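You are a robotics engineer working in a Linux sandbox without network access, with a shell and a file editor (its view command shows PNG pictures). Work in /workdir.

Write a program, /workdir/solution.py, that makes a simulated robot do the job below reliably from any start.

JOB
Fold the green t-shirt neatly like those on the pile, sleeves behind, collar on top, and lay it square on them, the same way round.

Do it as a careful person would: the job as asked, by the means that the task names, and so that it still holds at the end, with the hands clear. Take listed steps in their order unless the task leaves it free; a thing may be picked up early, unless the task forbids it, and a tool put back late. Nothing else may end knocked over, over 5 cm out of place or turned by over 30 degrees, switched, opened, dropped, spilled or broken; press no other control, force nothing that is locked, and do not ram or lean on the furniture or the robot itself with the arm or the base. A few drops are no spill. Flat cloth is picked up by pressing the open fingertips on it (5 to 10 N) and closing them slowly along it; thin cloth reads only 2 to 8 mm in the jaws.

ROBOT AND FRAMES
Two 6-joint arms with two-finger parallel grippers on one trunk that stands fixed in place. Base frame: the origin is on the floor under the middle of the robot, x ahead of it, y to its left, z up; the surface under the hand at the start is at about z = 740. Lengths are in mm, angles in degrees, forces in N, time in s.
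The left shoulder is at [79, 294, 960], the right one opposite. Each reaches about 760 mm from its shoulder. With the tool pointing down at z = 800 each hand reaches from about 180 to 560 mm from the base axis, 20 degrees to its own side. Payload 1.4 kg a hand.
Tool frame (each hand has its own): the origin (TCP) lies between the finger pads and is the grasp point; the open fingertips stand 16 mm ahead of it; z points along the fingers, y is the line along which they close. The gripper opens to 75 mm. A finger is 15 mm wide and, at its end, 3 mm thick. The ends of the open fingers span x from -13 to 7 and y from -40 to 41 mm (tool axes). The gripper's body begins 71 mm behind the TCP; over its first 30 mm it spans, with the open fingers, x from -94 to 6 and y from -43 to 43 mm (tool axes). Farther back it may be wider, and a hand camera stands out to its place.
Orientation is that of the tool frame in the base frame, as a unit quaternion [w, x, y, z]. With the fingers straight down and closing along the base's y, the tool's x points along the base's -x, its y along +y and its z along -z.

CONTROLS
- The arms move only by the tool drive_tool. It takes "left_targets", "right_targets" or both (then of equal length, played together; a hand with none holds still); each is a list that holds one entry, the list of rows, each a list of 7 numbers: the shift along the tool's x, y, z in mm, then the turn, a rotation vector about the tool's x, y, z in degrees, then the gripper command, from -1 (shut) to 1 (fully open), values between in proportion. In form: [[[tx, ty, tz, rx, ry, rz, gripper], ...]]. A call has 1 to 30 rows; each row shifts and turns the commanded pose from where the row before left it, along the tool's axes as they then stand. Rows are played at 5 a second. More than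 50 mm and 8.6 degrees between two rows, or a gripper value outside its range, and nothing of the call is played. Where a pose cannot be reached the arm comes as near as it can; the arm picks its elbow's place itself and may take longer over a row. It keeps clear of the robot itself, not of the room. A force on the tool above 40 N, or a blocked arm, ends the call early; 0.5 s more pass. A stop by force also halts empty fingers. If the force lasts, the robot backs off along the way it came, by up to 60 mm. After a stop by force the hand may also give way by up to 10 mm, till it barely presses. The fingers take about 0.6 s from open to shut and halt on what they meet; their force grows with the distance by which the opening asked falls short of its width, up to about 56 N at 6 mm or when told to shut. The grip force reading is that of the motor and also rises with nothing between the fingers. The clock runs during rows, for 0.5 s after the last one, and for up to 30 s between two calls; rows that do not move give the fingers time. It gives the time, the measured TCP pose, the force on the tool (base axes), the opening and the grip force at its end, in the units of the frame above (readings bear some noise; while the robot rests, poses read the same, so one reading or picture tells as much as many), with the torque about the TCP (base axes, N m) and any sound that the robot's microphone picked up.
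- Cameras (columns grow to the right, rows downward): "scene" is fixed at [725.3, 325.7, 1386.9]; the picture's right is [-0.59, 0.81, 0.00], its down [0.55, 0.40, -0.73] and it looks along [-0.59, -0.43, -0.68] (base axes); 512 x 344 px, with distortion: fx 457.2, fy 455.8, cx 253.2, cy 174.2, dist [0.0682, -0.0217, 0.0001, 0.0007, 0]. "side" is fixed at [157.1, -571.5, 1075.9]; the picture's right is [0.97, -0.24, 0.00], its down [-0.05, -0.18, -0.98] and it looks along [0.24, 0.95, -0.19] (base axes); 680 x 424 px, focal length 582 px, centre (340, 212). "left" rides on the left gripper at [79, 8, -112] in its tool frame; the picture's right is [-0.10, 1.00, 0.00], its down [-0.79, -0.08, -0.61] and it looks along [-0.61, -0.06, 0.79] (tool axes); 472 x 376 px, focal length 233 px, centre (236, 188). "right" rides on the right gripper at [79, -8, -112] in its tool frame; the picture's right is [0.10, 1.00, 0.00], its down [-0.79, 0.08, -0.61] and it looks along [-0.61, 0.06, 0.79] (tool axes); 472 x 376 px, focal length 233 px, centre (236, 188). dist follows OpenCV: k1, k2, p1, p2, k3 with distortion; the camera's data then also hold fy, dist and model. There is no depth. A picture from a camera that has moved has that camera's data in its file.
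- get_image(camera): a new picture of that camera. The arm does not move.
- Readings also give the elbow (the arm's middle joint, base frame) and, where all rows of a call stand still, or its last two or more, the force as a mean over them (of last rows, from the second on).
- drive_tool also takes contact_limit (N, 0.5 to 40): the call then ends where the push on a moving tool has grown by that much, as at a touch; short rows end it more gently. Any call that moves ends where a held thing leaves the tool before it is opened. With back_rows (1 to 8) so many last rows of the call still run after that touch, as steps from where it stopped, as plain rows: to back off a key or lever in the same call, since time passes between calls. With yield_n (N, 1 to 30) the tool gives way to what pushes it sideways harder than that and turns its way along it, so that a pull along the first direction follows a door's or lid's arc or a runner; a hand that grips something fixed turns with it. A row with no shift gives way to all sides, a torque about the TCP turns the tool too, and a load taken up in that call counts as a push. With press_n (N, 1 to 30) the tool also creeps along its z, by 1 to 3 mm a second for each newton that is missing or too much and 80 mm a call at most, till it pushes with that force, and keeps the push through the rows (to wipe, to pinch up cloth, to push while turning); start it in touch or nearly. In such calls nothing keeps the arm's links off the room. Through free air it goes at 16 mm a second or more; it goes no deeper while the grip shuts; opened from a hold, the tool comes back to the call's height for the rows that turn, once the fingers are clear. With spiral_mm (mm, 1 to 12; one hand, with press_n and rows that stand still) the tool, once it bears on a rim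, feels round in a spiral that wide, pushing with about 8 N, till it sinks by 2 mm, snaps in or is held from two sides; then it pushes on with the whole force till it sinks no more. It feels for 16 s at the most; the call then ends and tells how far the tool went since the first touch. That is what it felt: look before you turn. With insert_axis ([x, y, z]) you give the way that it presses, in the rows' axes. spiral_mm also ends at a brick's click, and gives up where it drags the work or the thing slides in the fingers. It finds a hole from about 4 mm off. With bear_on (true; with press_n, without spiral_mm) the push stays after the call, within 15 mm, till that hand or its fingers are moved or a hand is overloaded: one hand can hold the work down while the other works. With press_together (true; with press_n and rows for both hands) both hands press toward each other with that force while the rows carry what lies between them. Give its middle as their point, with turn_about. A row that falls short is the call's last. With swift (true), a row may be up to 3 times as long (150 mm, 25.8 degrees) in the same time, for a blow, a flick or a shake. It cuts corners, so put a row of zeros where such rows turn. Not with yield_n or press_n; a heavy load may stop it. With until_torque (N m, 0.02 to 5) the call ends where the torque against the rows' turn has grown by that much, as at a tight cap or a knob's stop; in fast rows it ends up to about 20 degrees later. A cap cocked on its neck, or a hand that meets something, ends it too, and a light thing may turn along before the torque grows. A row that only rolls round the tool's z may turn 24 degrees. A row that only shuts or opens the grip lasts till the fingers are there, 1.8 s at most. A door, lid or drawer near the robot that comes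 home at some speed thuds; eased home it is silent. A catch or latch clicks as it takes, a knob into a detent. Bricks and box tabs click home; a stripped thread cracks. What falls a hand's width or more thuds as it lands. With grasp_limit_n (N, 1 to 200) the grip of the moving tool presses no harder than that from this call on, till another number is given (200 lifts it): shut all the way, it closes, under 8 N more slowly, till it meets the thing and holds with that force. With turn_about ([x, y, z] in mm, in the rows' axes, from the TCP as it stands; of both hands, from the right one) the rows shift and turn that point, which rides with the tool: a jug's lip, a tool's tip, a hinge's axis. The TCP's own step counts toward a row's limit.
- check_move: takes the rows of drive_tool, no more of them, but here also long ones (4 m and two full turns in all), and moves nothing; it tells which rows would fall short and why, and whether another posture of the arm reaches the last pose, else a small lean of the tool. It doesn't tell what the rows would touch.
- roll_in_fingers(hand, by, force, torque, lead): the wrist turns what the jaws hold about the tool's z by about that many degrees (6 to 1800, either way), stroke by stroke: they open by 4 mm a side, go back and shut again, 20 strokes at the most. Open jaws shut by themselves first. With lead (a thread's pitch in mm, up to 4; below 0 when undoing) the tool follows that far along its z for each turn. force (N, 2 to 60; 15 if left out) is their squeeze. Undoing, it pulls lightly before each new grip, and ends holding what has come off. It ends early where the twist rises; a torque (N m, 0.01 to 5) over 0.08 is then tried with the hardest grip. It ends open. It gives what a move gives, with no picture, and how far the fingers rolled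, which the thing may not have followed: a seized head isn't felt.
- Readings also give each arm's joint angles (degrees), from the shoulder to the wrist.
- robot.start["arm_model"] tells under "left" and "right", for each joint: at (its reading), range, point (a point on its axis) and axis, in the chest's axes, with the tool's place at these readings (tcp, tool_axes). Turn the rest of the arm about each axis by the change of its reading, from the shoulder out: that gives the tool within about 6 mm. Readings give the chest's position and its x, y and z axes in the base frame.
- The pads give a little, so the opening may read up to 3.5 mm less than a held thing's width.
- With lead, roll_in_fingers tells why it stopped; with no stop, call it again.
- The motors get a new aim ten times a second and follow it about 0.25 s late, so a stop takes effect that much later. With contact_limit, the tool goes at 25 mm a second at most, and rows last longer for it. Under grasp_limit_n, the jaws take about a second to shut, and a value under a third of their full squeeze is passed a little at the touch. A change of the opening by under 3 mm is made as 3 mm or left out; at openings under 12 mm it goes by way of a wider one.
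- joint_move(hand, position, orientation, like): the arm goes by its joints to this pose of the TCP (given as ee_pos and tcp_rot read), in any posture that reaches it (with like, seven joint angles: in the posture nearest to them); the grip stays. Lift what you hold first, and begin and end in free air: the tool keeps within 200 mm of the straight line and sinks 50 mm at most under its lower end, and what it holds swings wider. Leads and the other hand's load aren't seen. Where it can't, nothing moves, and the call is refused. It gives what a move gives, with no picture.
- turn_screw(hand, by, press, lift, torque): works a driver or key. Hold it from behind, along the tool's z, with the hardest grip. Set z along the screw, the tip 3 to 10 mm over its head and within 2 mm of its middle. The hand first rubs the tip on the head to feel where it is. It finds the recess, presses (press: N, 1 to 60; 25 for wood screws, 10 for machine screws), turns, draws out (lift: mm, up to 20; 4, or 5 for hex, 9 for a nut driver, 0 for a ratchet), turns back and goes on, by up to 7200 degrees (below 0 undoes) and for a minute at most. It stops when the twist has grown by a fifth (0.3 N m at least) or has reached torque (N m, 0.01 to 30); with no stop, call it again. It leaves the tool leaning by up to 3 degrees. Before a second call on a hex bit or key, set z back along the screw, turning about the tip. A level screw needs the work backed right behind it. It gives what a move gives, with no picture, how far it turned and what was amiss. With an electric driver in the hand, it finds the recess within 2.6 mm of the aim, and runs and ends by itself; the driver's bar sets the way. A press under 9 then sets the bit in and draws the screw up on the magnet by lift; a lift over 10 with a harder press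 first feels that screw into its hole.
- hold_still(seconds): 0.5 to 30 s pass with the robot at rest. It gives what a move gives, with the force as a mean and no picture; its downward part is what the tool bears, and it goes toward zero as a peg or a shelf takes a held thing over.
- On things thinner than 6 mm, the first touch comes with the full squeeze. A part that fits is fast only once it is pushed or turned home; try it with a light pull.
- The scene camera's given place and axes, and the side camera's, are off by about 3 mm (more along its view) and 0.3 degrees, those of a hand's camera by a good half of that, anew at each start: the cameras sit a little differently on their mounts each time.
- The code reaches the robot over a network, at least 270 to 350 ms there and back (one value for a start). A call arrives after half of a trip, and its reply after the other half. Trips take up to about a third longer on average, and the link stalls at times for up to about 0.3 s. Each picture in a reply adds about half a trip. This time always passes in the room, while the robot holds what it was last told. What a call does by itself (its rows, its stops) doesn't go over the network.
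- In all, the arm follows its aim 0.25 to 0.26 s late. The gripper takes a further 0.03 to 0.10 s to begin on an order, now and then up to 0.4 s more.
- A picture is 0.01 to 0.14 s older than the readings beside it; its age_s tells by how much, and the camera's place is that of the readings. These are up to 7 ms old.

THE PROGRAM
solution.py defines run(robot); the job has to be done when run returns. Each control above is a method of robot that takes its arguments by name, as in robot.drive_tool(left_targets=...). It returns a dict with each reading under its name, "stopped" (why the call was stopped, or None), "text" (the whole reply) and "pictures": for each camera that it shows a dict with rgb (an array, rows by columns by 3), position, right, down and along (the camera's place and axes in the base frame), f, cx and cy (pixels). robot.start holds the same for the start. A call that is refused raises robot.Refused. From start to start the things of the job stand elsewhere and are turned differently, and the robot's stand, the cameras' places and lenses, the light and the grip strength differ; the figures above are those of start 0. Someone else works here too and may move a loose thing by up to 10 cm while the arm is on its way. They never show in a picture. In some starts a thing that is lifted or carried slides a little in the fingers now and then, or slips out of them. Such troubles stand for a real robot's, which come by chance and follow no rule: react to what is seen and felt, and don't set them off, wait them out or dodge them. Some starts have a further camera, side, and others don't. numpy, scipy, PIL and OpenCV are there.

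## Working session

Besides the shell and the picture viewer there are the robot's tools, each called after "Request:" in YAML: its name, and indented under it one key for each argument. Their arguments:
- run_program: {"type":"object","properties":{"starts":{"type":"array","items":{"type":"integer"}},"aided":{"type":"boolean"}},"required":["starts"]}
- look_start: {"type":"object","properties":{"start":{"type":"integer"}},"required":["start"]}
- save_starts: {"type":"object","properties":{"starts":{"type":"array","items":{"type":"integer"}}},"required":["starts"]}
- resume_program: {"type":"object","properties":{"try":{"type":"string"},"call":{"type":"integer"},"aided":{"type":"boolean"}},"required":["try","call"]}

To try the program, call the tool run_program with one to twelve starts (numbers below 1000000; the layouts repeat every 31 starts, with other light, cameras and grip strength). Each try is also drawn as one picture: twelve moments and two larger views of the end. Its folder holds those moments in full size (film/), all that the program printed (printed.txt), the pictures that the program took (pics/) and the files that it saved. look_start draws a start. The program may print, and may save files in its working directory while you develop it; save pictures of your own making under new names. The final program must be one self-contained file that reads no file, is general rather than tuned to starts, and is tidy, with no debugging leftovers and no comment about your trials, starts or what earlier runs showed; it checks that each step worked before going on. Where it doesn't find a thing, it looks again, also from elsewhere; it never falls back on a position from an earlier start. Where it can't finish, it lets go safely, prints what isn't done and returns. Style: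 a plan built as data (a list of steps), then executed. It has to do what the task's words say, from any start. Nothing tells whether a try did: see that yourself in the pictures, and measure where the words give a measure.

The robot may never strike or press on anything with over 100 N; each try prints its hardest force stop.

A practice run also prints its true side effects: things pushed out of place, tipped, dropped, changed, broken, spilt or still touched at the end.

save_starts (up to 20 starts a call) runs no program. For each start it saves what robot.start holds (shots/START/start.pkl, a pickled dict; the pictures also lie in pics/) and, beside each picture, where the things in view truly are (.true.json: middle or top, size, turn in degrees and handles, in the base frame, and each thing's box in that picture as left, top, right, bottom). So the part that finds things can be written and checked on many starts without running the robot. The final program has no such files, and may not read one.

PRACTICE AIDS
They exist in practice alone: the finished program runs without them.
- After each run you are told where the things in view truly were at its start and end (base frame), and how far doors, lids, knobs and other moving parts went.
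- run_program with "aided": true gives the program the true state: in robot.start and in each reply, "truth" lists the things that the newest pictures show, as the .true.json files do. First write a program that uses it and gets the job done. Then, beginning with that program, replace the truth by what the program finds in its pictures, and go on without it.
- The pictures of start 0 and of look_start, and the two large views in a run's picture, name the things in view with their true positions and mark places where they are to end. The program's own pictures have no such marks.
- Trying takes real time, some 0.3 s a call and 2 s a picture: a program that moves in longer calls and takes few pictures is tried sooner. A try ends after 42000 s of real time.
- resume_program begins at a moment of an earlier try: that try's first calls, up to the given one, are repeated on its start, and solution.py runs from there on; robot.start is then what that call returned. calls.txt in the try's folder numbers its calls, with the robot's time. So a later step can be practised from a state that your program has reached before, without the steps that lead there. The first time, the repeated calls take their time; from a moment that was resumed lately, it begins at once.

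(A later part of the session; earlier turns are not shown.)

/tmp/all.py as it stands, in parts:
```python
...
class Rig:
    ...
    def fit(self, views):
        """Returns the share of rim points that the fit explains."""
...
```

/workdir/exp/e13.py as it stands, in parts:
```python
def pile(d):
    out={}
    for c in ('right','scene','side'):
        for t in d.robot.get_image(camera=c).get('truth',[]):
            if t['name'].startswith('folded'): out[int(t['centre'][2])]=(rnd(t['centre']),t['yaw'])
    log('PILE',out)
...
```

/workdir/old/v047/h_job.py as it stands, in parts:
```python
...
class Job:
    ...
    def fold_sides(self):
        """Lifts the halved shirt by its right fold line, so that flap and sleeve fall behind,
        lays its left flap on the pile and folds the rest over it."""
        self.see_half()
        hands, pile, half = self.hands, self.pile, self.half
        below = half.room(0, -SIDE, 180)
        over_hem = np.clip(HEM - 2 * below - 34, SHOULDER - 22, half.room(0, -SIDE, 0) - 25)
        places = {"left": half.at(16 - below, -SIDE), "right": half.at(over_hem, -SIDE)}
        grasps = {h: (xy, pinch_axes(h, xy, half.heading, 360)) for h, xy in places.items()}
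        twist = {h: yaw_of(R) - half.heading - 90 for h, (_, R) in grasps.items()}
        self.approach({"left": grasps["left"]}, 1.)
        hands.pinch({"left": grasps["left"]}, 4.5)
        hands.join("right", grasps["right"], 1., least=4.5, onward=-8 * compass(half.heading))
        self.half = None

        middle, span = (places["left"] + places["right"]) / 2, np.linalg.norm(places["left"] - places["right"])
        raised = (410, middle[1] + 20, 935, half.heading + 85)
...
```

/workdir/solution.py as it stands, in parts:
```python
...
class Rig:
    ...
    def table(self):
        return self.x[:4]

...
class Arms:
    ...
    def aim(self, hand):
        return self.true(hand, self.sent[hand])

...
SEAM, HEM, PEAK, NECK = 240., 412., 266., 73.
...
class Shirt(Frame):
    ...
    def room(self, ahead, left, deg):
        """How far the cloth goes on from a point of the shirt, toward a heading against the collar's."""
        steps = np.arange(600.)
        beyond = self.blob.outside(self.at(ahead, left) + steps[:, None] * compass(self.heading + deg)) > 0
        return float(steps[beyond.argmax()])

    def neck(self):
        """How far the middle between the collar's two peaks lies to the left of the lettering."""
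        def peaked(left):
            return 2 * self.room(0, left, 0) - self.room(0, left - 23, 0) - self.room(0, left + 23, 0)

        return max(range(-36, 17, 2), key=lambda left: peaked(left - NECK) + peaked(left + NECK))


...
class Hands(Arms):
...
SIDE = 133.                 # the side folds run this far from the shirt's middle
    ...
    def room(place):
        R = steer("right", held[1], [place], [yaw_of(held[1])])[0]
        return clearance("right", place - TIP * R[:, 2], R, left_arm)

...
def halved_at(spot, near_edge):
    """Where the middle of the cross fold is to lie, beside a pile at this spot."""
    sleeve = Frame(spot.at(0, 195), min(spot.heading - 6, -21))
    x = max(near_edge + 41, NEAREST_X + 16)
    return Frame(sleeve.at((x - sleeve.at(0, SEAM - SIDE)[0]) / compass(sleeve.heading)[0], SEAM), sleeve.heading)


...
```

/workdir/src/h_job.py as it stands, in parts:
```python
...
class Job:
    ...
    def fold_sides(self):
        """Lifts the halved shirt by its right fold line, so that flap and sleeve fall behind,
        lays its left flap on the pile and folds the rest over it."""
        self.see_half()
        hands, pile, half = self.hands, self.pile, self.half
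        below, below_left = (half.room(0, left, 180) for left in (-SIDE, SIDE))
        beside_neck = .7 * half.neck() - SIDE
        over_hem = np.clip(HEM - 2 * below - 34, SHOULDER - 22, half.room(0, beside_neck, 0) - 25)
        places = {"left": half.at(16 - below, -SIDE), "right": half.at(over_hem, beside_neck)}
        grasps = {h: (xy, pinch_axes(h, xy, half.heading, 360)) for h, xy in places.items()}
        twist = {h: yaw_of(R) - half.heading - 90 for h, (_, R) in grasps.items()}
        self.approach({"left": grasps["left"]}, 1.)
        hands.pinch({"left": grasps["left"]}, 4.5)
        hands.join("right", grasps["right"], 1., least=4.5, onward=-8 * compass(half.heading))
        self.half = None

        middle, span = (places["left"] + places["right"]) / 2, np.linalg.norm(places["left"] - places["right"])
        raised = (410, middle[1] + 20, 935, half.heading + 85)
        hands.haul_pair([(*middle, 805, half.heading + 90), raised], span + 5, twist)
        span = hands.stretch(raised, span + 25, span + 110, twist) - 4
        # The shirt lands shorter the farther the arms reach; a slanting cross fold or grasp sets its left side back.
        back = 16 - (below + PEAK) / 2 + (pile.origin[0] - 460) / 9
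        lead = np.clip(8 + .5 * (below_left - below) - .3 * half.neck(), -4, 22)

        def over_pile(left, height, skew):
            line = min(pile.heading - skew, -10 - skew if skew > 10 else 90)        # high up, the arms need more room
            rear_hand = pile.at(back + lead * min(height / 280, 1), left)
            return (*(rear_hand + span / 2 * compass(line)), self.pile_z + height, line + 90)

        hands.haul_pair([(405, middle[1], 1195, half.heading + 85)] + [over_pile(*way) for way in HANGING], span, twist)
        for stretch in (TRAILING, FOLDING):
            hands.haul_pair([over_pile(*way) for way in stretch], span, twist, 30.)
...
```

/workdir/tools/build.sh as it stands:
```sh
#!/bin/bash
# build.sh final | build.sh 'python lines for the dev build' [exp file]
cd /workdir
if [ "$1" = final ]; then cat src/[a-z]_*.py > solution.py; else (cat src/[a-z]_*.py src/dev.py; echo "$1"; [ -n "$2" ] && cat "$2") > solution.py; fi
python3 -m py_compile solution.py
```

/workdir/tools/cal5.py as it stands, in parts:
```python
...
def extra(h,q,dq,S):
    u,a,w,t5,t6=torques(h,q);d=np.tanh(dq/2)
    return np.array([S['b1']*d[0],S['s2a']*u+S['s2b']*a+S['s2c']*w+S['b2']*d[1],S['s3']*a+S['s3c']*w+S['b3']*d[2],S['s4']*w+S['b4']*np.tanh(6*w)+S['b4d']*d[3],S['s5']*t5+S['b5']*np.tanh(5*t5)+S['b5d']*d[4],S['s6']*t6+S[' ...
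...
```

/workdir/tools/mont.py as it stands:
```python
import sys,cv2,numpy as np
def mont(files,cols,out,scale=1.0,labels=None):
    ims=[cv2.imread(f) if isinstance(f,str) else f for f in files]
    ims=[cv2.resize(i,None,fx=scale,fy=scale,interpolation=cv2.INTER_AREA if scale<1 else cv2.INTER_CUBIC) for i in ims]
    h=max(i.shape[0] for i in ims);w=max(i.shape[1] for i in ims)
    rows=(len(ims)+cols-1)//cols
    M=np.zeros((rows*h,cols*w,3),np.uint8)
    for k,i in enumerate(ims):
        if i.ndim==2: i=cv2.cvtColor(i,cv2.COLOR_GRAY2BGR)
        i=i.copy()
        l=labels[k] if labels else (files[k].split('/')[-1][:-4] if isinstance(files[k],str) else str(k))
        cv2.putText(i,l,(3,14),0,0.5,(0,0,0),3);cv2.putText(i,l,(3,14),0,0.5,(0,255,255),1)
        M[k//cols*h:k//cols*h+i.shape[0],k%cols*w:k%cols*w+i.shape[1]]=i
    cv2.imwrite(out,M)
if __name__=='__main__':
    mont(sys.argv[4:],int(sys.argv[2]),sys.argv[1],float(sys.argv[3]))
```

```bash
cd /workdir && cat runs/057_start790/post.txt runs/052_start780/post.txt runs/052_start777/post.txt; cat tools/tv.py; sed -n 1,250p src/c_eyes.py
```

```text
0 c32 x pile [455, -407] 11 L351 W277 neck2 fill0.97
1 c56 x pile [454, -407] 11 L351 W278 neck3 fill0.97
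2 c88 x pile [454, -407] 11 L350 W277 neck3 fill0.97
3 c109 x pile [454, -407] 11 L350 W277 neck2 fill0.97
4 c142 x pile [454, -407] 11 L351 W278 neck3 fill0.97
5 c169 x pile [443, -351] 10 L351 W278 neck6 fill0.97
6 c193 x pile [440, -205] -4 L351 W278 neck2 fill0.97
7 c232 stack pile [426, -210] -1 L363 W286 neck-2 fill0.97
8 c260 stack pile [453, -332] 6 L359 W291 neck1 fill0.97
9 c287 stack pile [463, -412] 10 L356 W293 neck0 fill0.98
0 c32 x pile [465, -443] -11 L347 W280 neck2 fill0.97
1 c56 x pile [465, -443] -11 L348 W279 neck2 fill0.97
2 c87 x pile [465, -443] -11 L348 W279 neck2 fill0.97
3 c108 x pile [465, -443] -11 L347 W279 neck3 fill0.97
4 c140 x pile [465, -443] -11 L348 W279 neck4 fill0.97
5 c167 x pile [474, -391] -12 L348 W279 neck4 fill0.97
6 c191 x pile [477, -200] -9 L347 W277 neck-1 fill0.98
7 c230 stack pile [464, -203] -7 L358 W285 neck-8 fill0.98
8 c247 stack pile [464, -203] -7 L359 W285 neck-3 fill0.98
9 c284 stack pile [488, -319] 2 L358 W288 neck-8 fill0.97
10 c310 stack pile [486, -346] -13 L355 W289 neck-10 fill0.98
11 c337 stack pile [466, -424] -13 L355 W293 neck-10 fill0.97
12 c364 stack pile [459, -445] -6 L356 W294 neck-12 fill0.97
0 c32 x pile [438, -368] -8 L344 W279 neck3 fill0.97
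1 c57 x pile [423, -425] -7 L344 W279 neck3 fill0.97
2 c81 x pile [412, -490] -9 L344 W278 neck5 fill0.97
3 c104 x pile [412, -489] -9 L344 W278 neck4 fill0.98
4 c135 x pile [525, 82] 82 L612 W390 neck-30 fill0.99
5 c156 x pile [446, 81] -89 L619 W430 neck25 fill0.98
6 c188 x pile [412, -490] -9 L344 W277 neck2 fill0.97
7 c215 x pile [419, -443] -8 L344 W279 neck4 fill0.97
8 c239 x pile [446, -215] -11 L344 W279 neck1 fill0.97
9 c280 stack pile [434, -215] -10 L365 W286 neck3 fill0.98
10 c300 stack pile [433, -216] -10 L365 W286 neck3 fill0.98
11 c337 stack pile [441, -294] -3 L366 W290 neck0 fill0.97
12 c364 stack pile [429, -371] -11 L364 W288 neck9 fill0.98
"""tv.py out cols scale crop(r0:r1:c0:c1|-) files... : montage of top views with the cloth mask's outline"""
import sys,cv2,numpy as np
sys.path.insert(0,'/workdir/tools')
from mont import mont
r0,r1,c0,c1=map(int,sys.argv[4].split(':')) if sys.argv[4]!='-' else (40,420,60,760)
ims=[];fs=[f for f in sys.argv[5:] if f.endswith('.png')]
for f in fs: ims.append(cv2.imread(f)[r0:r1,c0:c1])
mont(ims,int(sys.argv[2]),sys.argv[1],float(sys.argv[3]),[f.split('start')[1][:-4] for f in fs])


# ---------------------------------------------------------------- pictures

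# Outline of the open left gripper in its own camera, as slopes of the rays; the right one is its mirror image.
OWN_FINGERS = (np.array([(172, 160), (178, 178), (177, 300), (238, 298), (240, 270), (308, 265), (297, 150),
                         (322, 175), (395, 225), (432, 275), (385, 340), (385, 400), (115, 400), (115, 335),
                         (66, 275), (110, 230), (152, 192)]) - [236., 188.]) / 233.4


class View:
    """One picture, with its camera's data and its colours measured against the table's wood."""

    def __init__(self, name, pic, wood):
        self.name, self.rgb = name, np.asarray(pic["rgb"])[..., :3]
        self.f = np.array([pic["f"], pic.get("fy", pic["f"])], float)
        self.centre = np.array([pic["cx"], pic["cy"]], float) - .5
        self.dist = np.asarray(pic.get("dist", np.zeros(5)), float)
        u, _, vt = np.linalg.svd(np.array([pic["right"], pic["down"], pic["along"]], float).T)
        self.told = self.pose = (np.array(pic["position"], float), u @ vt)
        a, b, light = self.chroma()
        woody = (a > .1) & (b < -.2) & (light > 50)
        if name not in wood and woody.sum() > 3000:
            wood[name] = (float(np.median(a[woody])), float(np.median(b[woody])))
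        self.wood = wood.get(name, (.25, -.35))

    def chroma(self):
        im = cv2.GaussianBlur(self.rgb.astype(np.float32), (0, 0), .7) + 4
        return np.log(im[..., 0] / im[..., 1]), np.log(im[..., 2] / im[..., 1]), im[..., 1]

    def unblocked(self):
        m = np.zeros(self.rgb.shape[:2], np.uint8)
        if self.name in HANDS:
            cv2.fillPoly(m, [np.int32(OWN_FINGERS * [SIGN[self.name], 1] * self.f + self.centre)], 1)
            m = cv2.dilate(m, np.ones((15, 15), np.uint8))
        return m == 0

    def classes(self):
        """Masks of wood, green cloth and yellow print."""
        a, b, light = self.chroma()
        a, b, free = a - self.wood[0], b - self.wood[1], self.unblocked()
        yellow = (b < -.22) & (a > -.22) & (light > 40) & free
        wood = (a > -.17) & (b - .7 * a < .2) & (light > 20) & ~yellow & free
        green = (a <= -.17) & (b + 1.1 * a < -.1) & (b < .24) & (light > 14) & ~yellow & free
        return wood, green, yellow

    def rays(self, uv):
        """Unit rays in the camera's frame."""
        if len(uv) == 0:
            return np.zeros((0, 3))
        K = np.array([[self.f[0], 0, self.centre[0]], [0, self.f[1], self.centre[1]], [0, 0, 1]])
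        xy = cv2.undistortPoints(np.asarray(uv, float).reshape(-1, 1, 2), K, self.dist)[:, 0]
        d = np.c_[xy, np.ones(len(xy))]
        return d / np.linalg.norm(d, axis=1, keepdims=True)

    def project(self, points):
        d = (points - self.pose[0].astype(points.dtype)) @ self.pose[1].astype(points.dtype)
        z = np.maximum(d[..., 2], 1)
        x, y = d[..., 0] / z, d[..., 1] / z
        r = np.minimum(x * x + y * y, 1.5)
        k1, k2, p1, p2, k3 = map(float, self.dist)
        x, y = x * k + 2 * p1 * x * y + p2 * (r + 2 * x * x), y * k + p1 * (r + 2 * y * y) + 2 * p2 * x * y
        uv = np.stack([x * float(self.f[0]) + float(self.centre[0]), y * float(self.f[1]) + float(self.centre[1])], -1)
        uv[(d[..., 2] < 20) | (r >= 1.5) & bool(self.dist.any())] = -99
        return uv

    def table_edges(self):
        """Rays to points on the rim of the wood, and to points one pixel outside them."""
        wood, green, yellow = self.classes()
        wood = cv2.morphologyEx(np.uint8(wood), cv2.MORPH_OPEN, np.ones((5, 5), np.uint8))
        n, label, stats, _ = cv2.connectedComponentsWithStats(wood)
        wood = np.isin(label, [i for i in range(1, n) if stats[i, 4] > 1500])
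        green = cv2.morphologyEx(np.uint8(green), cv2.MORPH_OPEN, np.ones((4, 4), np.uint8))
        bad = cv2.dilate(green | np.uint8(~self.unblocked()), np.ones((9, 9), np.uint8)) > 0
        bad[:5] = bad[-5:] = bad[:, :5] = bad[:, -5:] = True
        P, N = [np.zeros((0, 2))], [np.zeros((0, 2))]
        for c in cv2.findContours(np.uint8(wood), cv2.RETR_EXTERNAL, cv2.CHAIN_APPROX_NONE)[0]:
            c = c[:, 0]
            ahead, behind = np.roll(c, -6, 0), np.roll(c, 6, 0)
            span = np.linalg.norm(ahead - behind, axis=1)
            k = (np.linalg.norm(ahead + behind - 2 * c, axis=1) < 2.5) & (span > 8) & ~bad[c[:, 1], c[:, 0]]
            k &= np.arange(len(c)) % 6 == 0
            P.append(c[k])
            N.append((ahead - behind)[k][:, ::-1] * [-1, 1] / span[k, None])
        P, N, steps = np.vstack(P), np.vstack(N), np.arange(-4, 4.01, .25)
        im = cv2.GaussianBlur(self.rgb.astype(np.float32), (0, 0), .7)
        warm = im[..., 0] - im[..., 2] * np.exp(self.wood[0] - self.wood[1] - .46)
        across = P[:, None] + N[:, None] * steps[:, None]
        profile = sum(ndi.map_coordinates(warm, (across + N[:, None, ::-1] * [j, -j]).T[::-1], order=1).T
                      for j in (-2, 0, 2))
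        fall = np.clip(-np.gradient(profile, axis=1), 0, None)
        fall = np.clip(fall - .5 * fall.max(1, keepdims=True, initial=0), 0, None) + 1e-9
        P = P + N * ((fall * steps).sum(1) / fall.sum(1))[:, None]
        return self.rays(P), self.rays(P + N)


class Rig:
    """The hidden errors of arms and cameras, found by fitting the table's four edges in many pictures."""

    # near, far, right and left edge and turn of the table; per arm six joints and the camera's mount; scene camera
    PRIOR = np.r_[np.zeros(5), np.tile([0, -.1, 0, 0, 0, 0, 0, 0, 0, 0, 0, 0], 2), np.zeros(6)]
    SPREAD = np.r_[99, 99, 99, 99, .3, np.tile([.25, .5, .6, 2, 2, 4, 1, 1, 1, .12, .12, .12], 2), 2, 2, 2, .2, .2, .2]

    def __init__(self, start):
        self.x, self.wood, self.mount = self.PRIOR.copy(), {}, {}
        for h in HANDS:
            c, A = View(h, start["pictures"][h], self.wood).told
            R = quat(start[h + "_tcp_rot"])
            self.mount[h] = (R.T @ (c - start[h + "_ee_pos"]), R.T @ A)

    @property
    def table(self):
        return self.x[:4]

    def offsets(self, hand):
        return self.x[5:11] if hand == "left" else self.x[17:23]

    def true_joints(self, hand, q):
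        return q + self.offsets(hand) + sag(hand, q)

    def read_joints(self, hand, q):
        q = q - self.offsets(hand)
        return q - sag(hand, q)

    def view(self, name, pic):
        v = View(name, pic, self.wood)
        if name in HANDS:
            R = v.told[1] @ self.mount[name][1].T
            q = ik(name, v.told[0] - R @ self.mount[name][0], R)[0]
            v.joints = q + sag(name, q)
        v.own = {"left": np.r_[5:17], "right": np.r_[17:29]}.get(name, np.r_[29:35])
        v.pose = self.camera(v, self.x[v.own])
        return v

    def camera(self, v, z):
        if v.name not in HANDS:
            return v.told[0] + z[:3], turn(z[3:], np.linalg.norm(z[3:])) @ v.told[1]
        p, R = fk(v.name, v.joints + z[:6])
        place, axes = self.mount[v.name]
        return p + R @ (place + z[6:9]), R @ turn(z[9:], np.linalg.norm(z[9:])) @ axes

    @staticmethod
    def outside(pose, rays, table):
        """By what angle each ray passes outside each of the table's four edges."""
        Z = turn(UP, table[4])
        at = np.array([[table[0] - 500, 0, 0], [table[1] - 500, 0, 0], [0, table[2], 0], [0, table[3], 0]]) @ Z.T
        along = np.array([Z[:, 1], -Z[:, 1], -Z[:, 0], Z[:, 0]])
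        n = np.cross(along, at + [500, 0, TABLE_Z] - pose[0])
        return rays @ pose[1].T @ (n / np.linalg.norm(n, axis=1, keepdims=True)).T

    @staticmethod
    def on_table(pose, rays):
        d = rays @ pose[1].T
        return pose[0][:2] + d[:, :2] * ((TABLE_Z - pose[0][2]) / np.minimum(d[:, 2], -1e-3))[:, None]

    def fit(self, views):
        """Returns the share of rim points that the fit explains."""
        seen = [(v, *v.table_edges()) for v in views]
        seen = [s for s in seen if len(s[1]) > 5]
        if len(seen) < 6:
            return 0.
        at = np.vstack([self.on_table(v.told, d) for v, d, _ in seen])
        out = np.vstack([self.on_table(v.told, e) for v, _, e in seen]) - at
        out /= np.linalg.norm(out, axis=1, keepdims=True) + 1e-9
        x = self.PRIOR.copy()
        for k, (axis, sign) in enumerate(((0, -1), (0, 1), (1, -1), (1, 1))):
            beyond = ((at - [500, 0])[:, axis] * sign > 200) & (np.abs(at).max(1) < 1200)
            side = at[(out[:, axis] * sign > .8) & beyond, axis]
            if len(side) < 10:
                return 0.
            x[k] = side[np.argmax((np.abs(side[:, None] - side) < 30).sum(1))]
        prior = x.copy()
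        for scale in (30, 20, 15, 10, 7, 5, 3, 2, 1.5, 1, 1, .7, .7, .7):
            H, g, misses = np.diag(self.SPREAD ** -2.), (x - prior) / self.SPREAD ** 2, []
            for v, d, e in seen:
                used = np.r_[0:5, v.own]
                z = x[used]
                pose = self.camera(v, z[5:])
                r = v.f[0] * self.outside(pose, d, z)
                facing = v.f[0] * self.outside(pose, e, z) - r
                miss = np.abs(r) + 1e3 * (facing < .5 * np.abs(facing).max())
                spot = self.on_table(pose, d)
                passing = spot + (pose[0][:2] - spot) * (STAND[1] - TABLE_Z) / (pose[0][2] - TABLE_Z)
                hidden = (passing[:, 0] < STAND[0] + 8) & (np.abs(passing[:, 1]) < STAND[2] + 20)
                rows, edge = np.arange(len(d)), miss.argmin(1)
                miss, r = miss[rows, edge], r[rows, edge]
                w = (1 + (miss / scale) ** 2) ** -2 / max(scale, 1) ** 2 * np.where(hidden, .01, 1)
                J = np.array([v.f[0] * self.outside(self.camera(v, z[5:] + dz[5:]), d, z + dz)[rows, edge] - r
                              for dz in np.eye(len(z)) * 1e-3]).T * 1e3
                H[np.ix_(used, used)] += J.T @ (J * w[:, None])
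                g[used] += J.T @ (w * r)
                misses.append(miss[~hidden])
            x -= np.linalg.solve(H, g)
        self.x = x
        for v in views:
            v.pose = self.camera(v, x[v.own])
        return float(np.mean(np.concatenate(misses) < 1.))


class TopView:
    """Several pictures laid together on a level plane; rows run toward the robot, columns to its right."""

    CELL, X0, Y0, SHAPE = 2., 960., 760., (430, 830)

    def __init__(self, views, table, z=TABLE_Z + 3):
        rows, cols = np.indices(self.SHAPE, dtype=np.float32)
        grid = np.stack([self.X0 - self.CELL * rows, self.Y0 - self.CELL * cols, np.full_like(rows, z)], -1)
        X, Y = grid[..., 0], grid[..., 1]
        self.table = (X > table[0] - 10) & (X < table[1]) & (Y > table[2] - 30) & (Y < table[3] + 10)
        votes = np.zeros(self.SHAPE + (3,), np.float32)
        for v in views:
            inner = cv2.distanceTransform(np.pad(np.uint8(v.unblocked()), 1), cv2.DIST_L2, 3)[1:-1, 1:-1]
            layers = np.dstack([*v.classes(), np.minimum(inner / 10, 1)]).astype(np.float32)
            layers = cv2.remap(layers, v.project(grid), None, cv2.INTER_LINEAR)
            ray = grid - np.float32(v.pose[0])
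            far = np.linalg.norm(ray, axis=-1)
            weight = layers[..., 3] * (np.abs(ray[..., 2]) / far) ** 6 * (2.2 * v.f[0] / far) ** 2
            votes += np.float32(weight[..., None] * layers[..., :3])
        wood, cloth = votes[..., 0], votes[..., 1] + votes[..., 2]
        self.seen = wood + cloth > .02
        mask = np.uint8((cloth > 1.3 * wood) & (cloth > .01) & self.table)
        mask = cv2.morphologyEx(mask, cv2.MORPH_CLOSE, disc(3))
        self.cloth = cv2.morphologyEx(np.uint8(ndi.binary_fill_holes(mask)), cv2.MORPH_OPEN, disc(2)) > 0
        self.print = (votes[..., 2] > .4 * (wood + cloth)) & ndi.binary_erosion(self.cloth, iterations=3)

    def print_on(self, mask):
        """The places within a mask that bear yellow print."""
        return self.place(np.argwhere(self.print & mask)[:, ::-1])

    def covers(self, eye, height):
        """What the cloth may hide if it stands this high, seen by an eye at a place and a height over the plane."""
        maps = [cv2.getRotationMatrix2D(tuple(self.cell(eye[:2])), 0, eye[2] / max(eye[2] - dz, 30))
                for dz in np.linspace(0, height, 5)]
        return np.any([cv2.warpAffine(np.uint8(self.cloth), M, self.SHAPE[::-1]) for M in maps], axis=0)

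    @classmethod
    def cell(cls, xy):
        """Column and row of points."""
        xy = np.asarray(xy, float)
        return np.stack([cls.Y0 - xy[..., 1], cls.X0 - xy[..., 0]], -1) / cls.CELL

    @classmethod
    def place(cls, cells):
        cells = np.asarray(cells, float)
        return np.stack([cls.X0 - cls.CELL * cells[..., 1], cls.Y0 - cls.CELL * cells[..., 0]], -1)


def disc(radius):
    return cv2.getStructuringElement(cv2.MORPH_ELLIPSE, (2 * radius + 1, 2 * radius + 1))
```

```bash
cd /workdir && python3 tools/tv.py v/c.png 3 1.0 40:400:90:560 runs/057_start790/top0{3,4,6}_x.png runs/052_start780/top0{3,4,6}_x.png runs/052_start777/top0{5,6,8}_x.png runs/057_start798/top0{3,4,6}_x.png
```

```text
(no output)
```

View /workdir/v/c.png

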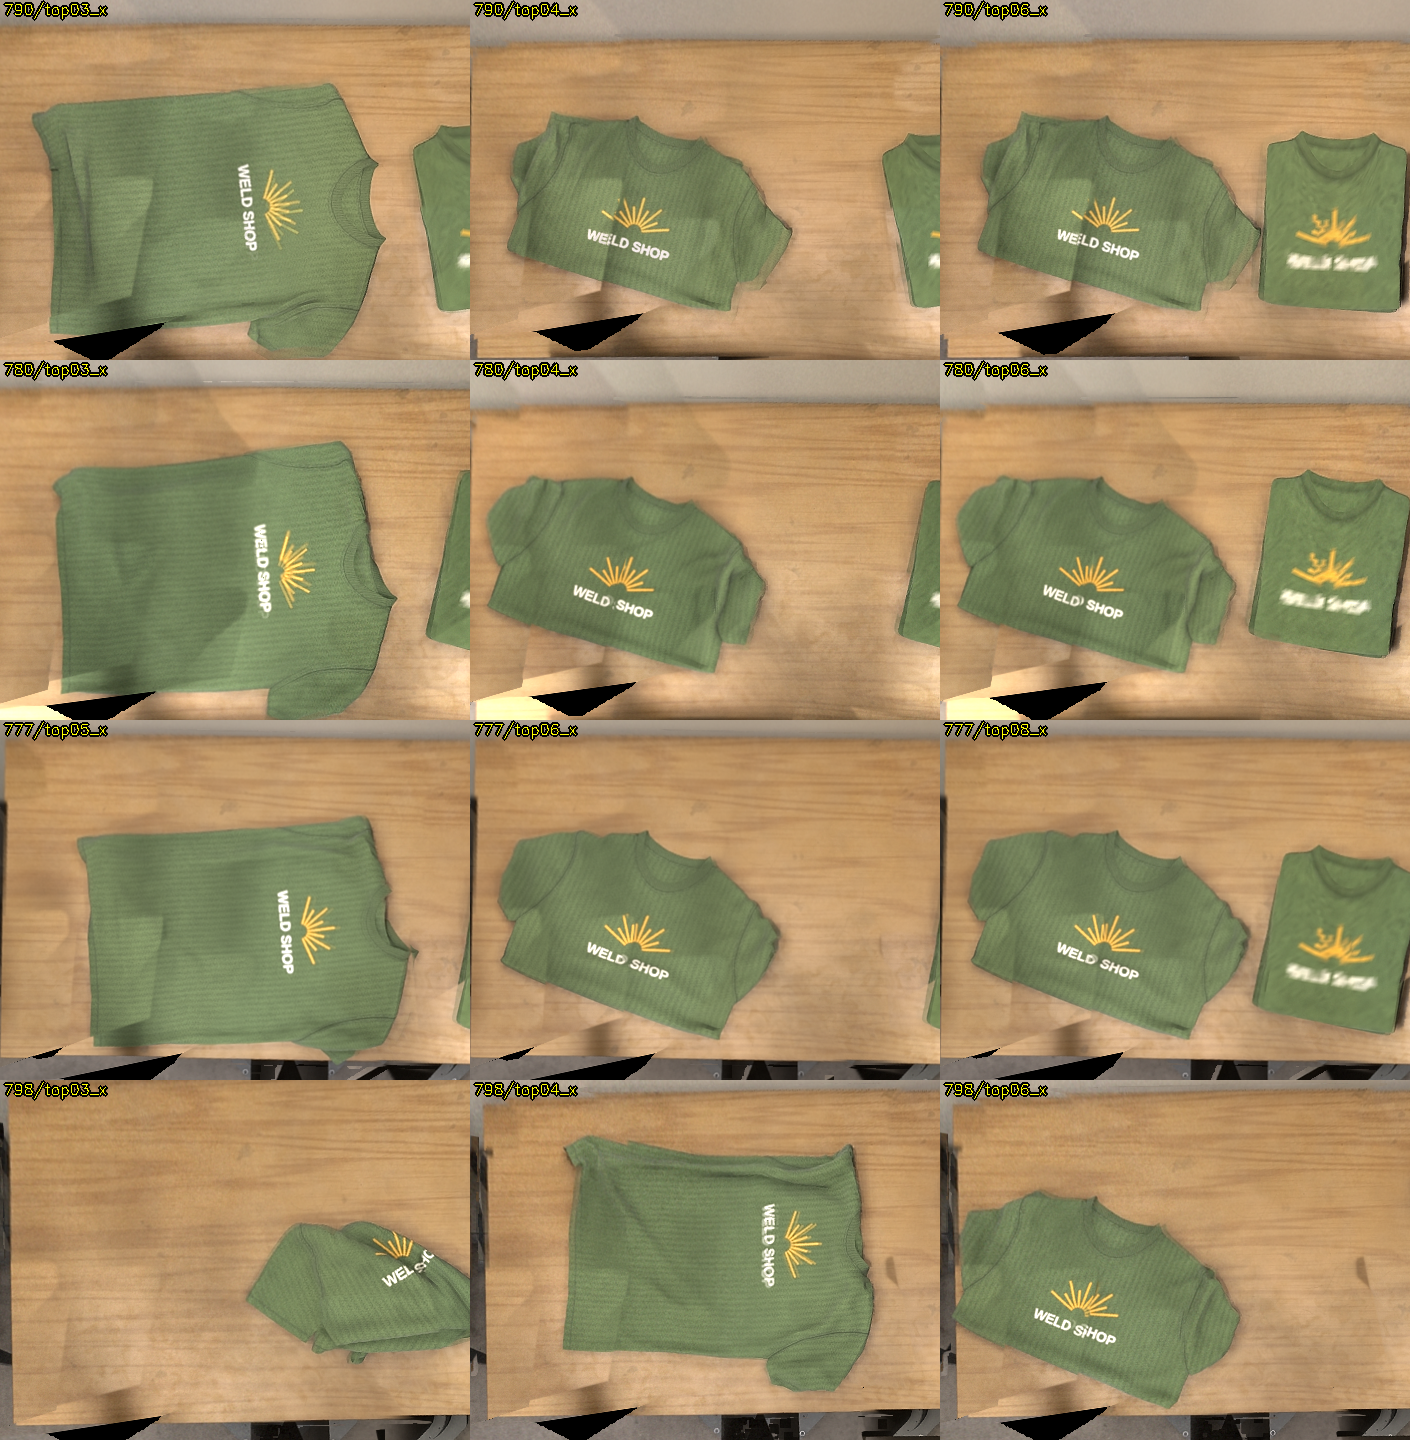

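```bash
cd /workdir && cat > /tmp/r3.py <<'E'
import sys; sys.path.insert(0,'tools'); from reg import *
S=B[:,2]-B[:,0]; off=(O[:,:3].mean(1)-O[:,3:7].mean(1))/2+extra-5*dev
for i in np.argsort(X0[:,0]): print(D[i][0][5:8],D[i][0][14:17],'lay',int(D[i][0][14:17])%31,'x0 %.0f turn %.2f slant %.1f half %.1f text %.0f off %.0f rearL %.0f px %.0f ph %.0f'%(X0[i,0],X0[i,4],H[i]+S[i]/4.6,H[i],T[i,0]-extra[i],off[i],O[i,0]+extra[i]+5*dev[i],P[i,0],P[i,2]))
feats['near']=np.clip(215-X0[:,0],0,None); feats['slant']=H+S/4.6; feats['x0']=X0[:,0]
for names in (['slant','px'],['slant','px','near'],['skew','px','near'],['slant','px','x0']): print(fit(off,names))
E
python3 /tmp/r3.py
```

```text
052 780 lay 5 x0 124 turn -0.36 slant -17.7 half -20.3 text -102 off 14 rearL 38 px 479 ph -9
057 790 lay 15 x0 127 turn -0.15 slant -18.1 half -17.4 text -103 off 14 rearL 30 px 440 ph -4
052 783 lay 8 x0 131 turn 0.58 slant -23.9 half -23.2 text -83 off 0 rearL 17 px 443 ph -12
052 785 lay 10 x0 133 turn -0.12 slant -23.5 half -20.6 text -92 off 10 rearL 22 px 482 ph -10
052 781 lay 6 x0 134 turn -0.13 slant -21.7 half -19.7 text -81 off 1 rearL 10 px 460 ph -11
051 757 lay 13 x0 135 turn -0.69 slant -21.3 half -21.7 text -90 off 9 rearL 25 px 455 ph -5
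057 788 lay 13 x0 136 turn -0.52 slant -20.5 half -19.2 text -88 off 5 rearL 15 px 466 ph -3
048 754 lay 10 x0 137 turn -0.26 slant -22.0 half -19.8 text -86 off 3 rearL 9 px 488 ph -10
057 799 lay 24 x0 137 turn -0.29 slant -21.1 half -22.2 text -96 off 9 rearL 26 px 447 ph -9
057 795 lay 20 x0 137 turn -0.01 slant -21.1 half -18.3 text -83 off -0 rearL 5 px 443 ph -10
052 787 lay 12 x0 138 turn 0.18 slant -22.8 half -22.5 text -90 off 11 rearL 28 px 505 ph -14
048 772 lay 28 x0 138 turn 0.39 slant -24.0 half -21.0 text -93 off 4 rearL 27 px 442 ph -14
057 789 lay 14 x0 139 turn 0.28 slant -22.3 half -20.1 text nan off -6 rearL 2 px 428 ph -7
051 758 lay 14 x0 140 turn 0.13 slant -23.4 half -21.7 text -77 off -6 rearL 5 px 428 ph -7
051 751 lay 7 x0 140 turn 0.17 slant -23.0 half -22.8 text -79 off 1 rearL 19 px 466 ph -9
051 773 lay 29 x0 142 turn -0.31 slant -23.0 half -21.3 text -89 off -1 rearL 2 px 435 ph -9
057 791 lay 16 x0 142 turn -0.19 slant -21.6 half -21.6 text -83 off 3 rearL 18 px 442 ph -11
057 794 lay 19 x0 144 turn 0.07 slant -23.1 half -19.8 text -86 off 1 rearL 5 px 418 ph -11
051 763 lay 19 x0 144 turn 0.10 slant -21.9 half -20.4 text -91 off 4 rearL 27 px 416 ph -12
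057 797 lay 22 x0 144 turn 0.29 slant -23.4 half -22.3 text -76 off -8 rearL 3 px 438 ph -10
048 766 lay 22 x0 145 turn 0.39 slant -24.1 half -21.3 text -75 off -6 rearL 9 px 462 ph -10
052 779 lay 4 x0 146 turn 0.42 slant -24.3 half -22.8 text -80 off -2 rearL 12 px 442 ph -11
051 765 lay 21 x0 146 turn -0.27 slant -23.6 half -20.6 text -91 off 7 rearL 19 px 457 ph -12
057 796 lay 21 x0 146 turn -0.11 slant -22.4 half -21.7 text -87 off 3 rearL 16 px 459 ph -11
052 778 lay 3 x0 176 turn -0.78 slant -24.3 half -20.8 text -88 off 4 rearL 7 px 442 ph -12
052 777 lay 2 x0 184 turn -1.00 slant -21.7 half -20.8 text -94 off 16 rearL 47 px 447 ph -11
051 770 lay 26 x0 189 turn -0.49 slant -22.8 half -23.0 text -79 off -1 rearL 23 px 463 ph -16
048 753 lay 9 x0 190 turn -0.64 slant -24.6 half -20.5 text -87 off 2 rearL 15 px 470 ph -11
051 769 lay 25 x0 191 turn -0.36 slant -22.7 half -19.9 text -80 off -8 rearL 3 px 437 ph -8
052 784 lay 9 x0 191 turn -0.78 slant -23.9 half -21.3 text -73 off -11 rearL -4 px 455 ph -10
052 775 lay 0 x0 192 turn -0.44 slant -24.7 half -21.4 text -78 off -2 rearL 14 px 476 ph -3
052 776 lay 1 x0 192 turn -0.28 slant -24.4 half -21.8 text -81 off -6 rearL 3 px 440 ph -13
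048 761 lay 17 x0 194 turn -0.26 slant -25.4 half -21.5 text -80 off 5 rearL 9 px 511 ph -13
057 792 lay 17 x0 194 turn -0.31 slant -23.7 half -21.0 text -84 off 4 rearL 9 px 530 ph -15
057 798 lay 23 x0 198 turn 0.92 slant -23.9 half -22.6 text -77 off -2 rearL 7 px 513 ph -9
048 774 lay 30 x0 202 turn -0.51 slant -22.2 half -20.7 text -90 off 6 rearL 18 px 488 ph -10
057 793 lay 18 x0 232 turn 0.22 slant -23.1 half -20.7 text -84 off -0 rearL 3 px 490 ph -8
048 762 lay 18 x0 233 turn 0.32 slant -23.5 half -20.5 text -91 off 4 rearL 22 px 490 ph -3
052 786 lay 11 x0 238 turn 0.32 slant -22.0 half -21.1 text -89 off 6 rearL 16 px 449 ph -17
048 755 lay 11 x0 238 turn 0.33 slant -22.9 half -22.0 text -81 off 4 rearL 13 px 473 ph -13
(np.float64(5.22871488873772), 'c 2.06±1.04 dev 0.55±1.67 slant 2.40±0.53 px 0.08±0.03')
(np.float64(5.373082194324502), 'c 2.04±1.05 dev 0.60±1.68 slant 2.24±0.57 px 0.09±0.03 near 0.02±0.03')
(np.float64(6.015629947227069), 'c 2.29±1.17 dev -0.02±1.88 skew 0.32±0.15 px 0.08±0.04 near 0.05±0.04')
(np.float64(5.358291398525383), 'c 2.04±1.05 dev 0.60±1.68 slant 2.29±0.56 px 0.09±0.03 x0 -0.56±0.93')
```

```bash
cd /workdir && cat > /tmp/ed.py <<'E'
import sys; sys.path.insert(0,'tools'); from sub import sub
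sub('src/h_job.py',
('''        below, below_left = (half.room(0, left, 180) for left in (-SIDE, SIDE))
        beside_neck = .7 * half.neck() - SIDE
''','''        below = half.room(0, -SIDE, 180)
        slant = np.degrees((half.room(0, SIDE, 180) - below) / (2 * SIDE))
        beside_neck = .6 * half.neck() + 1.8 * slant + 2 - SIDE
'''),
('''        # The shirt lands shorter the farther the arms reach; a slanting cross fold or grasp sets its left side back.
        back = 16 - (below + PEAK) / 2 + (pile.origin[0] - 460) / 9
        lead = np.clip(8 + .5 * (below_left - below) - .3 * half.neck(), -4, 22)
''','''        # The shirt lands the shorter, the farther the arms reach and the more they laid its cross fold off their aim.
        off_aim = half.heading + slant - halved_at(self.staging, self.rig.table[0]).heading
        back = 20 - (below + PEAK) / 2 + (pile.origin[0] - 460) / 11 + np.clip(2.3 * off_aim, -9, 9)
'''),
('''back + lead * min(height / 280, 1), left''','''back + min(height / 31, 9), left'''))
E
python3 /tmp/ed.py; tools/build.sh ''; python3 tools/dry.py 25 30 2>&1 | tail -30; tools/build.sh final; awk 'length>120' solution.py; sed -n '/def fold_sides/,/def smooth/p' solution.py; cp solution.py old/final058.py; python3 -c "
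print([(k,k%31) for k in (782,800,801,802,803,804,805,808,811,821,830,818)])"
```

```text
25 sim 377 awake 103 cpu 8 [] staging [440, -180] -10.0;  ; ;  home [-17, -14] 4
30 sim 408 awake 103 cpu 8 [] staging [450, -180] -10.0;  ; ;  home [-10, -17] 7
    def fold_sides(self):
        """Lifts the halved shirt by its right fold line, so that flap and sleeve fall behind,
        lays its left flap on the pile and folds the rest over it."""
        self.see_half()
        hands, pile, half = self.hands, self.pile, self.half
        below = half.room(0, -SIDE, 180)
        slant = np.degrees((half.room(0, SIDE, 180) - below) / (2 * SIDE))
        beside_neck = .6 * half.neck() + 1.8 * slant + 2 - SIDE
        over_hem = np.clip(HEM - 2 * below - 34, SHOULDER - 22, half.room(0, beside_neck, 0) - 25)
        places = {"left": half.at(16 - below, -SIDE), "right": half.at(over_hem, beside_neck)}
        grasps = {h: (xy, pinch_axes(h, xy, half.heading, 360)) for h, xy in places.items()}
        twist = {h: yaw_of(R) - half.heading - 90 for h, (_, R) in grasps.items()}
        self.approach({"left": grasps["left"]}, 1.)
        hands.pinch({"left": grasps["left"]}, 4.5)
        hands.join("right", grasps["right"], 1., least=4.5, onward=-8 * compass(half.heading))
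        self.half = None

        middle, span = (places["left"] + places["right"]) / 2, np.linalg.norm(places["left"] - places["right"])
        raised = (410, middle[1] + 20, 935, half.heading + 85)
        hands.haul_pair([(*middle, 805, half.heading + 90), raised], span + 5, twist)
        span = hands.stretch(raised, span + 25, span + 110, twist) - 4
        # The shirt lands the shorter, the farther the arms reach and the more they laid its cross fold off their aim.
        off_aim = half.heading + slant - halved_at(self.staging, self.rig.table[0]).heading
        back = 20 - (below + PEAK) / 2 + (pile.origin[0] - 460) / 11 + np.clip(2.3 * off_aim, -9, 9)

        def over_pile(left, height, skew):
            line = min(pile.heading - skew, -10 - skew if skew > 10 else 90)        # high up, the arms need more room
            rear_hand = pile.at(back + min(height / 31, 9), left)
            return (*(rear_hand + span / 2 * compass(line)), self.pile_z + height, line + 90)

        hands.haul_pair([(405, middle[1], 1195, half.heading + 85)] + [over_pile(*way) for way in HANGING], span, twist)
        for stretch in (TRAILING, FOLDING):
            hands.haul_pair([over_pile(*way) for way in stretch], span, twist, 30.)
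        self.pile_z += 14
        hands.release(*HANDS)

    def smooth(self):
[(782, 7), (800, 25), (801, 26), (802, 27), (803, 28), (804, 29), (805, 30), (808, 2), (811, 5), (821, 15), (830, 24), (818, 12)]
```

```bash
cd /workdir && python3 - <<'E'
import sys; sys.path.insert(0,'tools'); from sub import sub
sub('src/h_job.py',('slant = np.degrees((half.room(0, SIDE, 180) - below) / (2 * SIDE))','slant = np.clip(np.degrees((half.room(0, SIDE, 180) - below) / (2 * SIDE)), -5, 5)'))
E
tools/build.sh ''; python3 tools/dry.py 7 2>&1 | tail -30; tools/build.sh final; cp solution.py old/final058.py
```

```text
7 sim 379 awake 103 cpu 7 [] staging [440, -190] -6.0;  ; ;  home [-16, -20] 5
```

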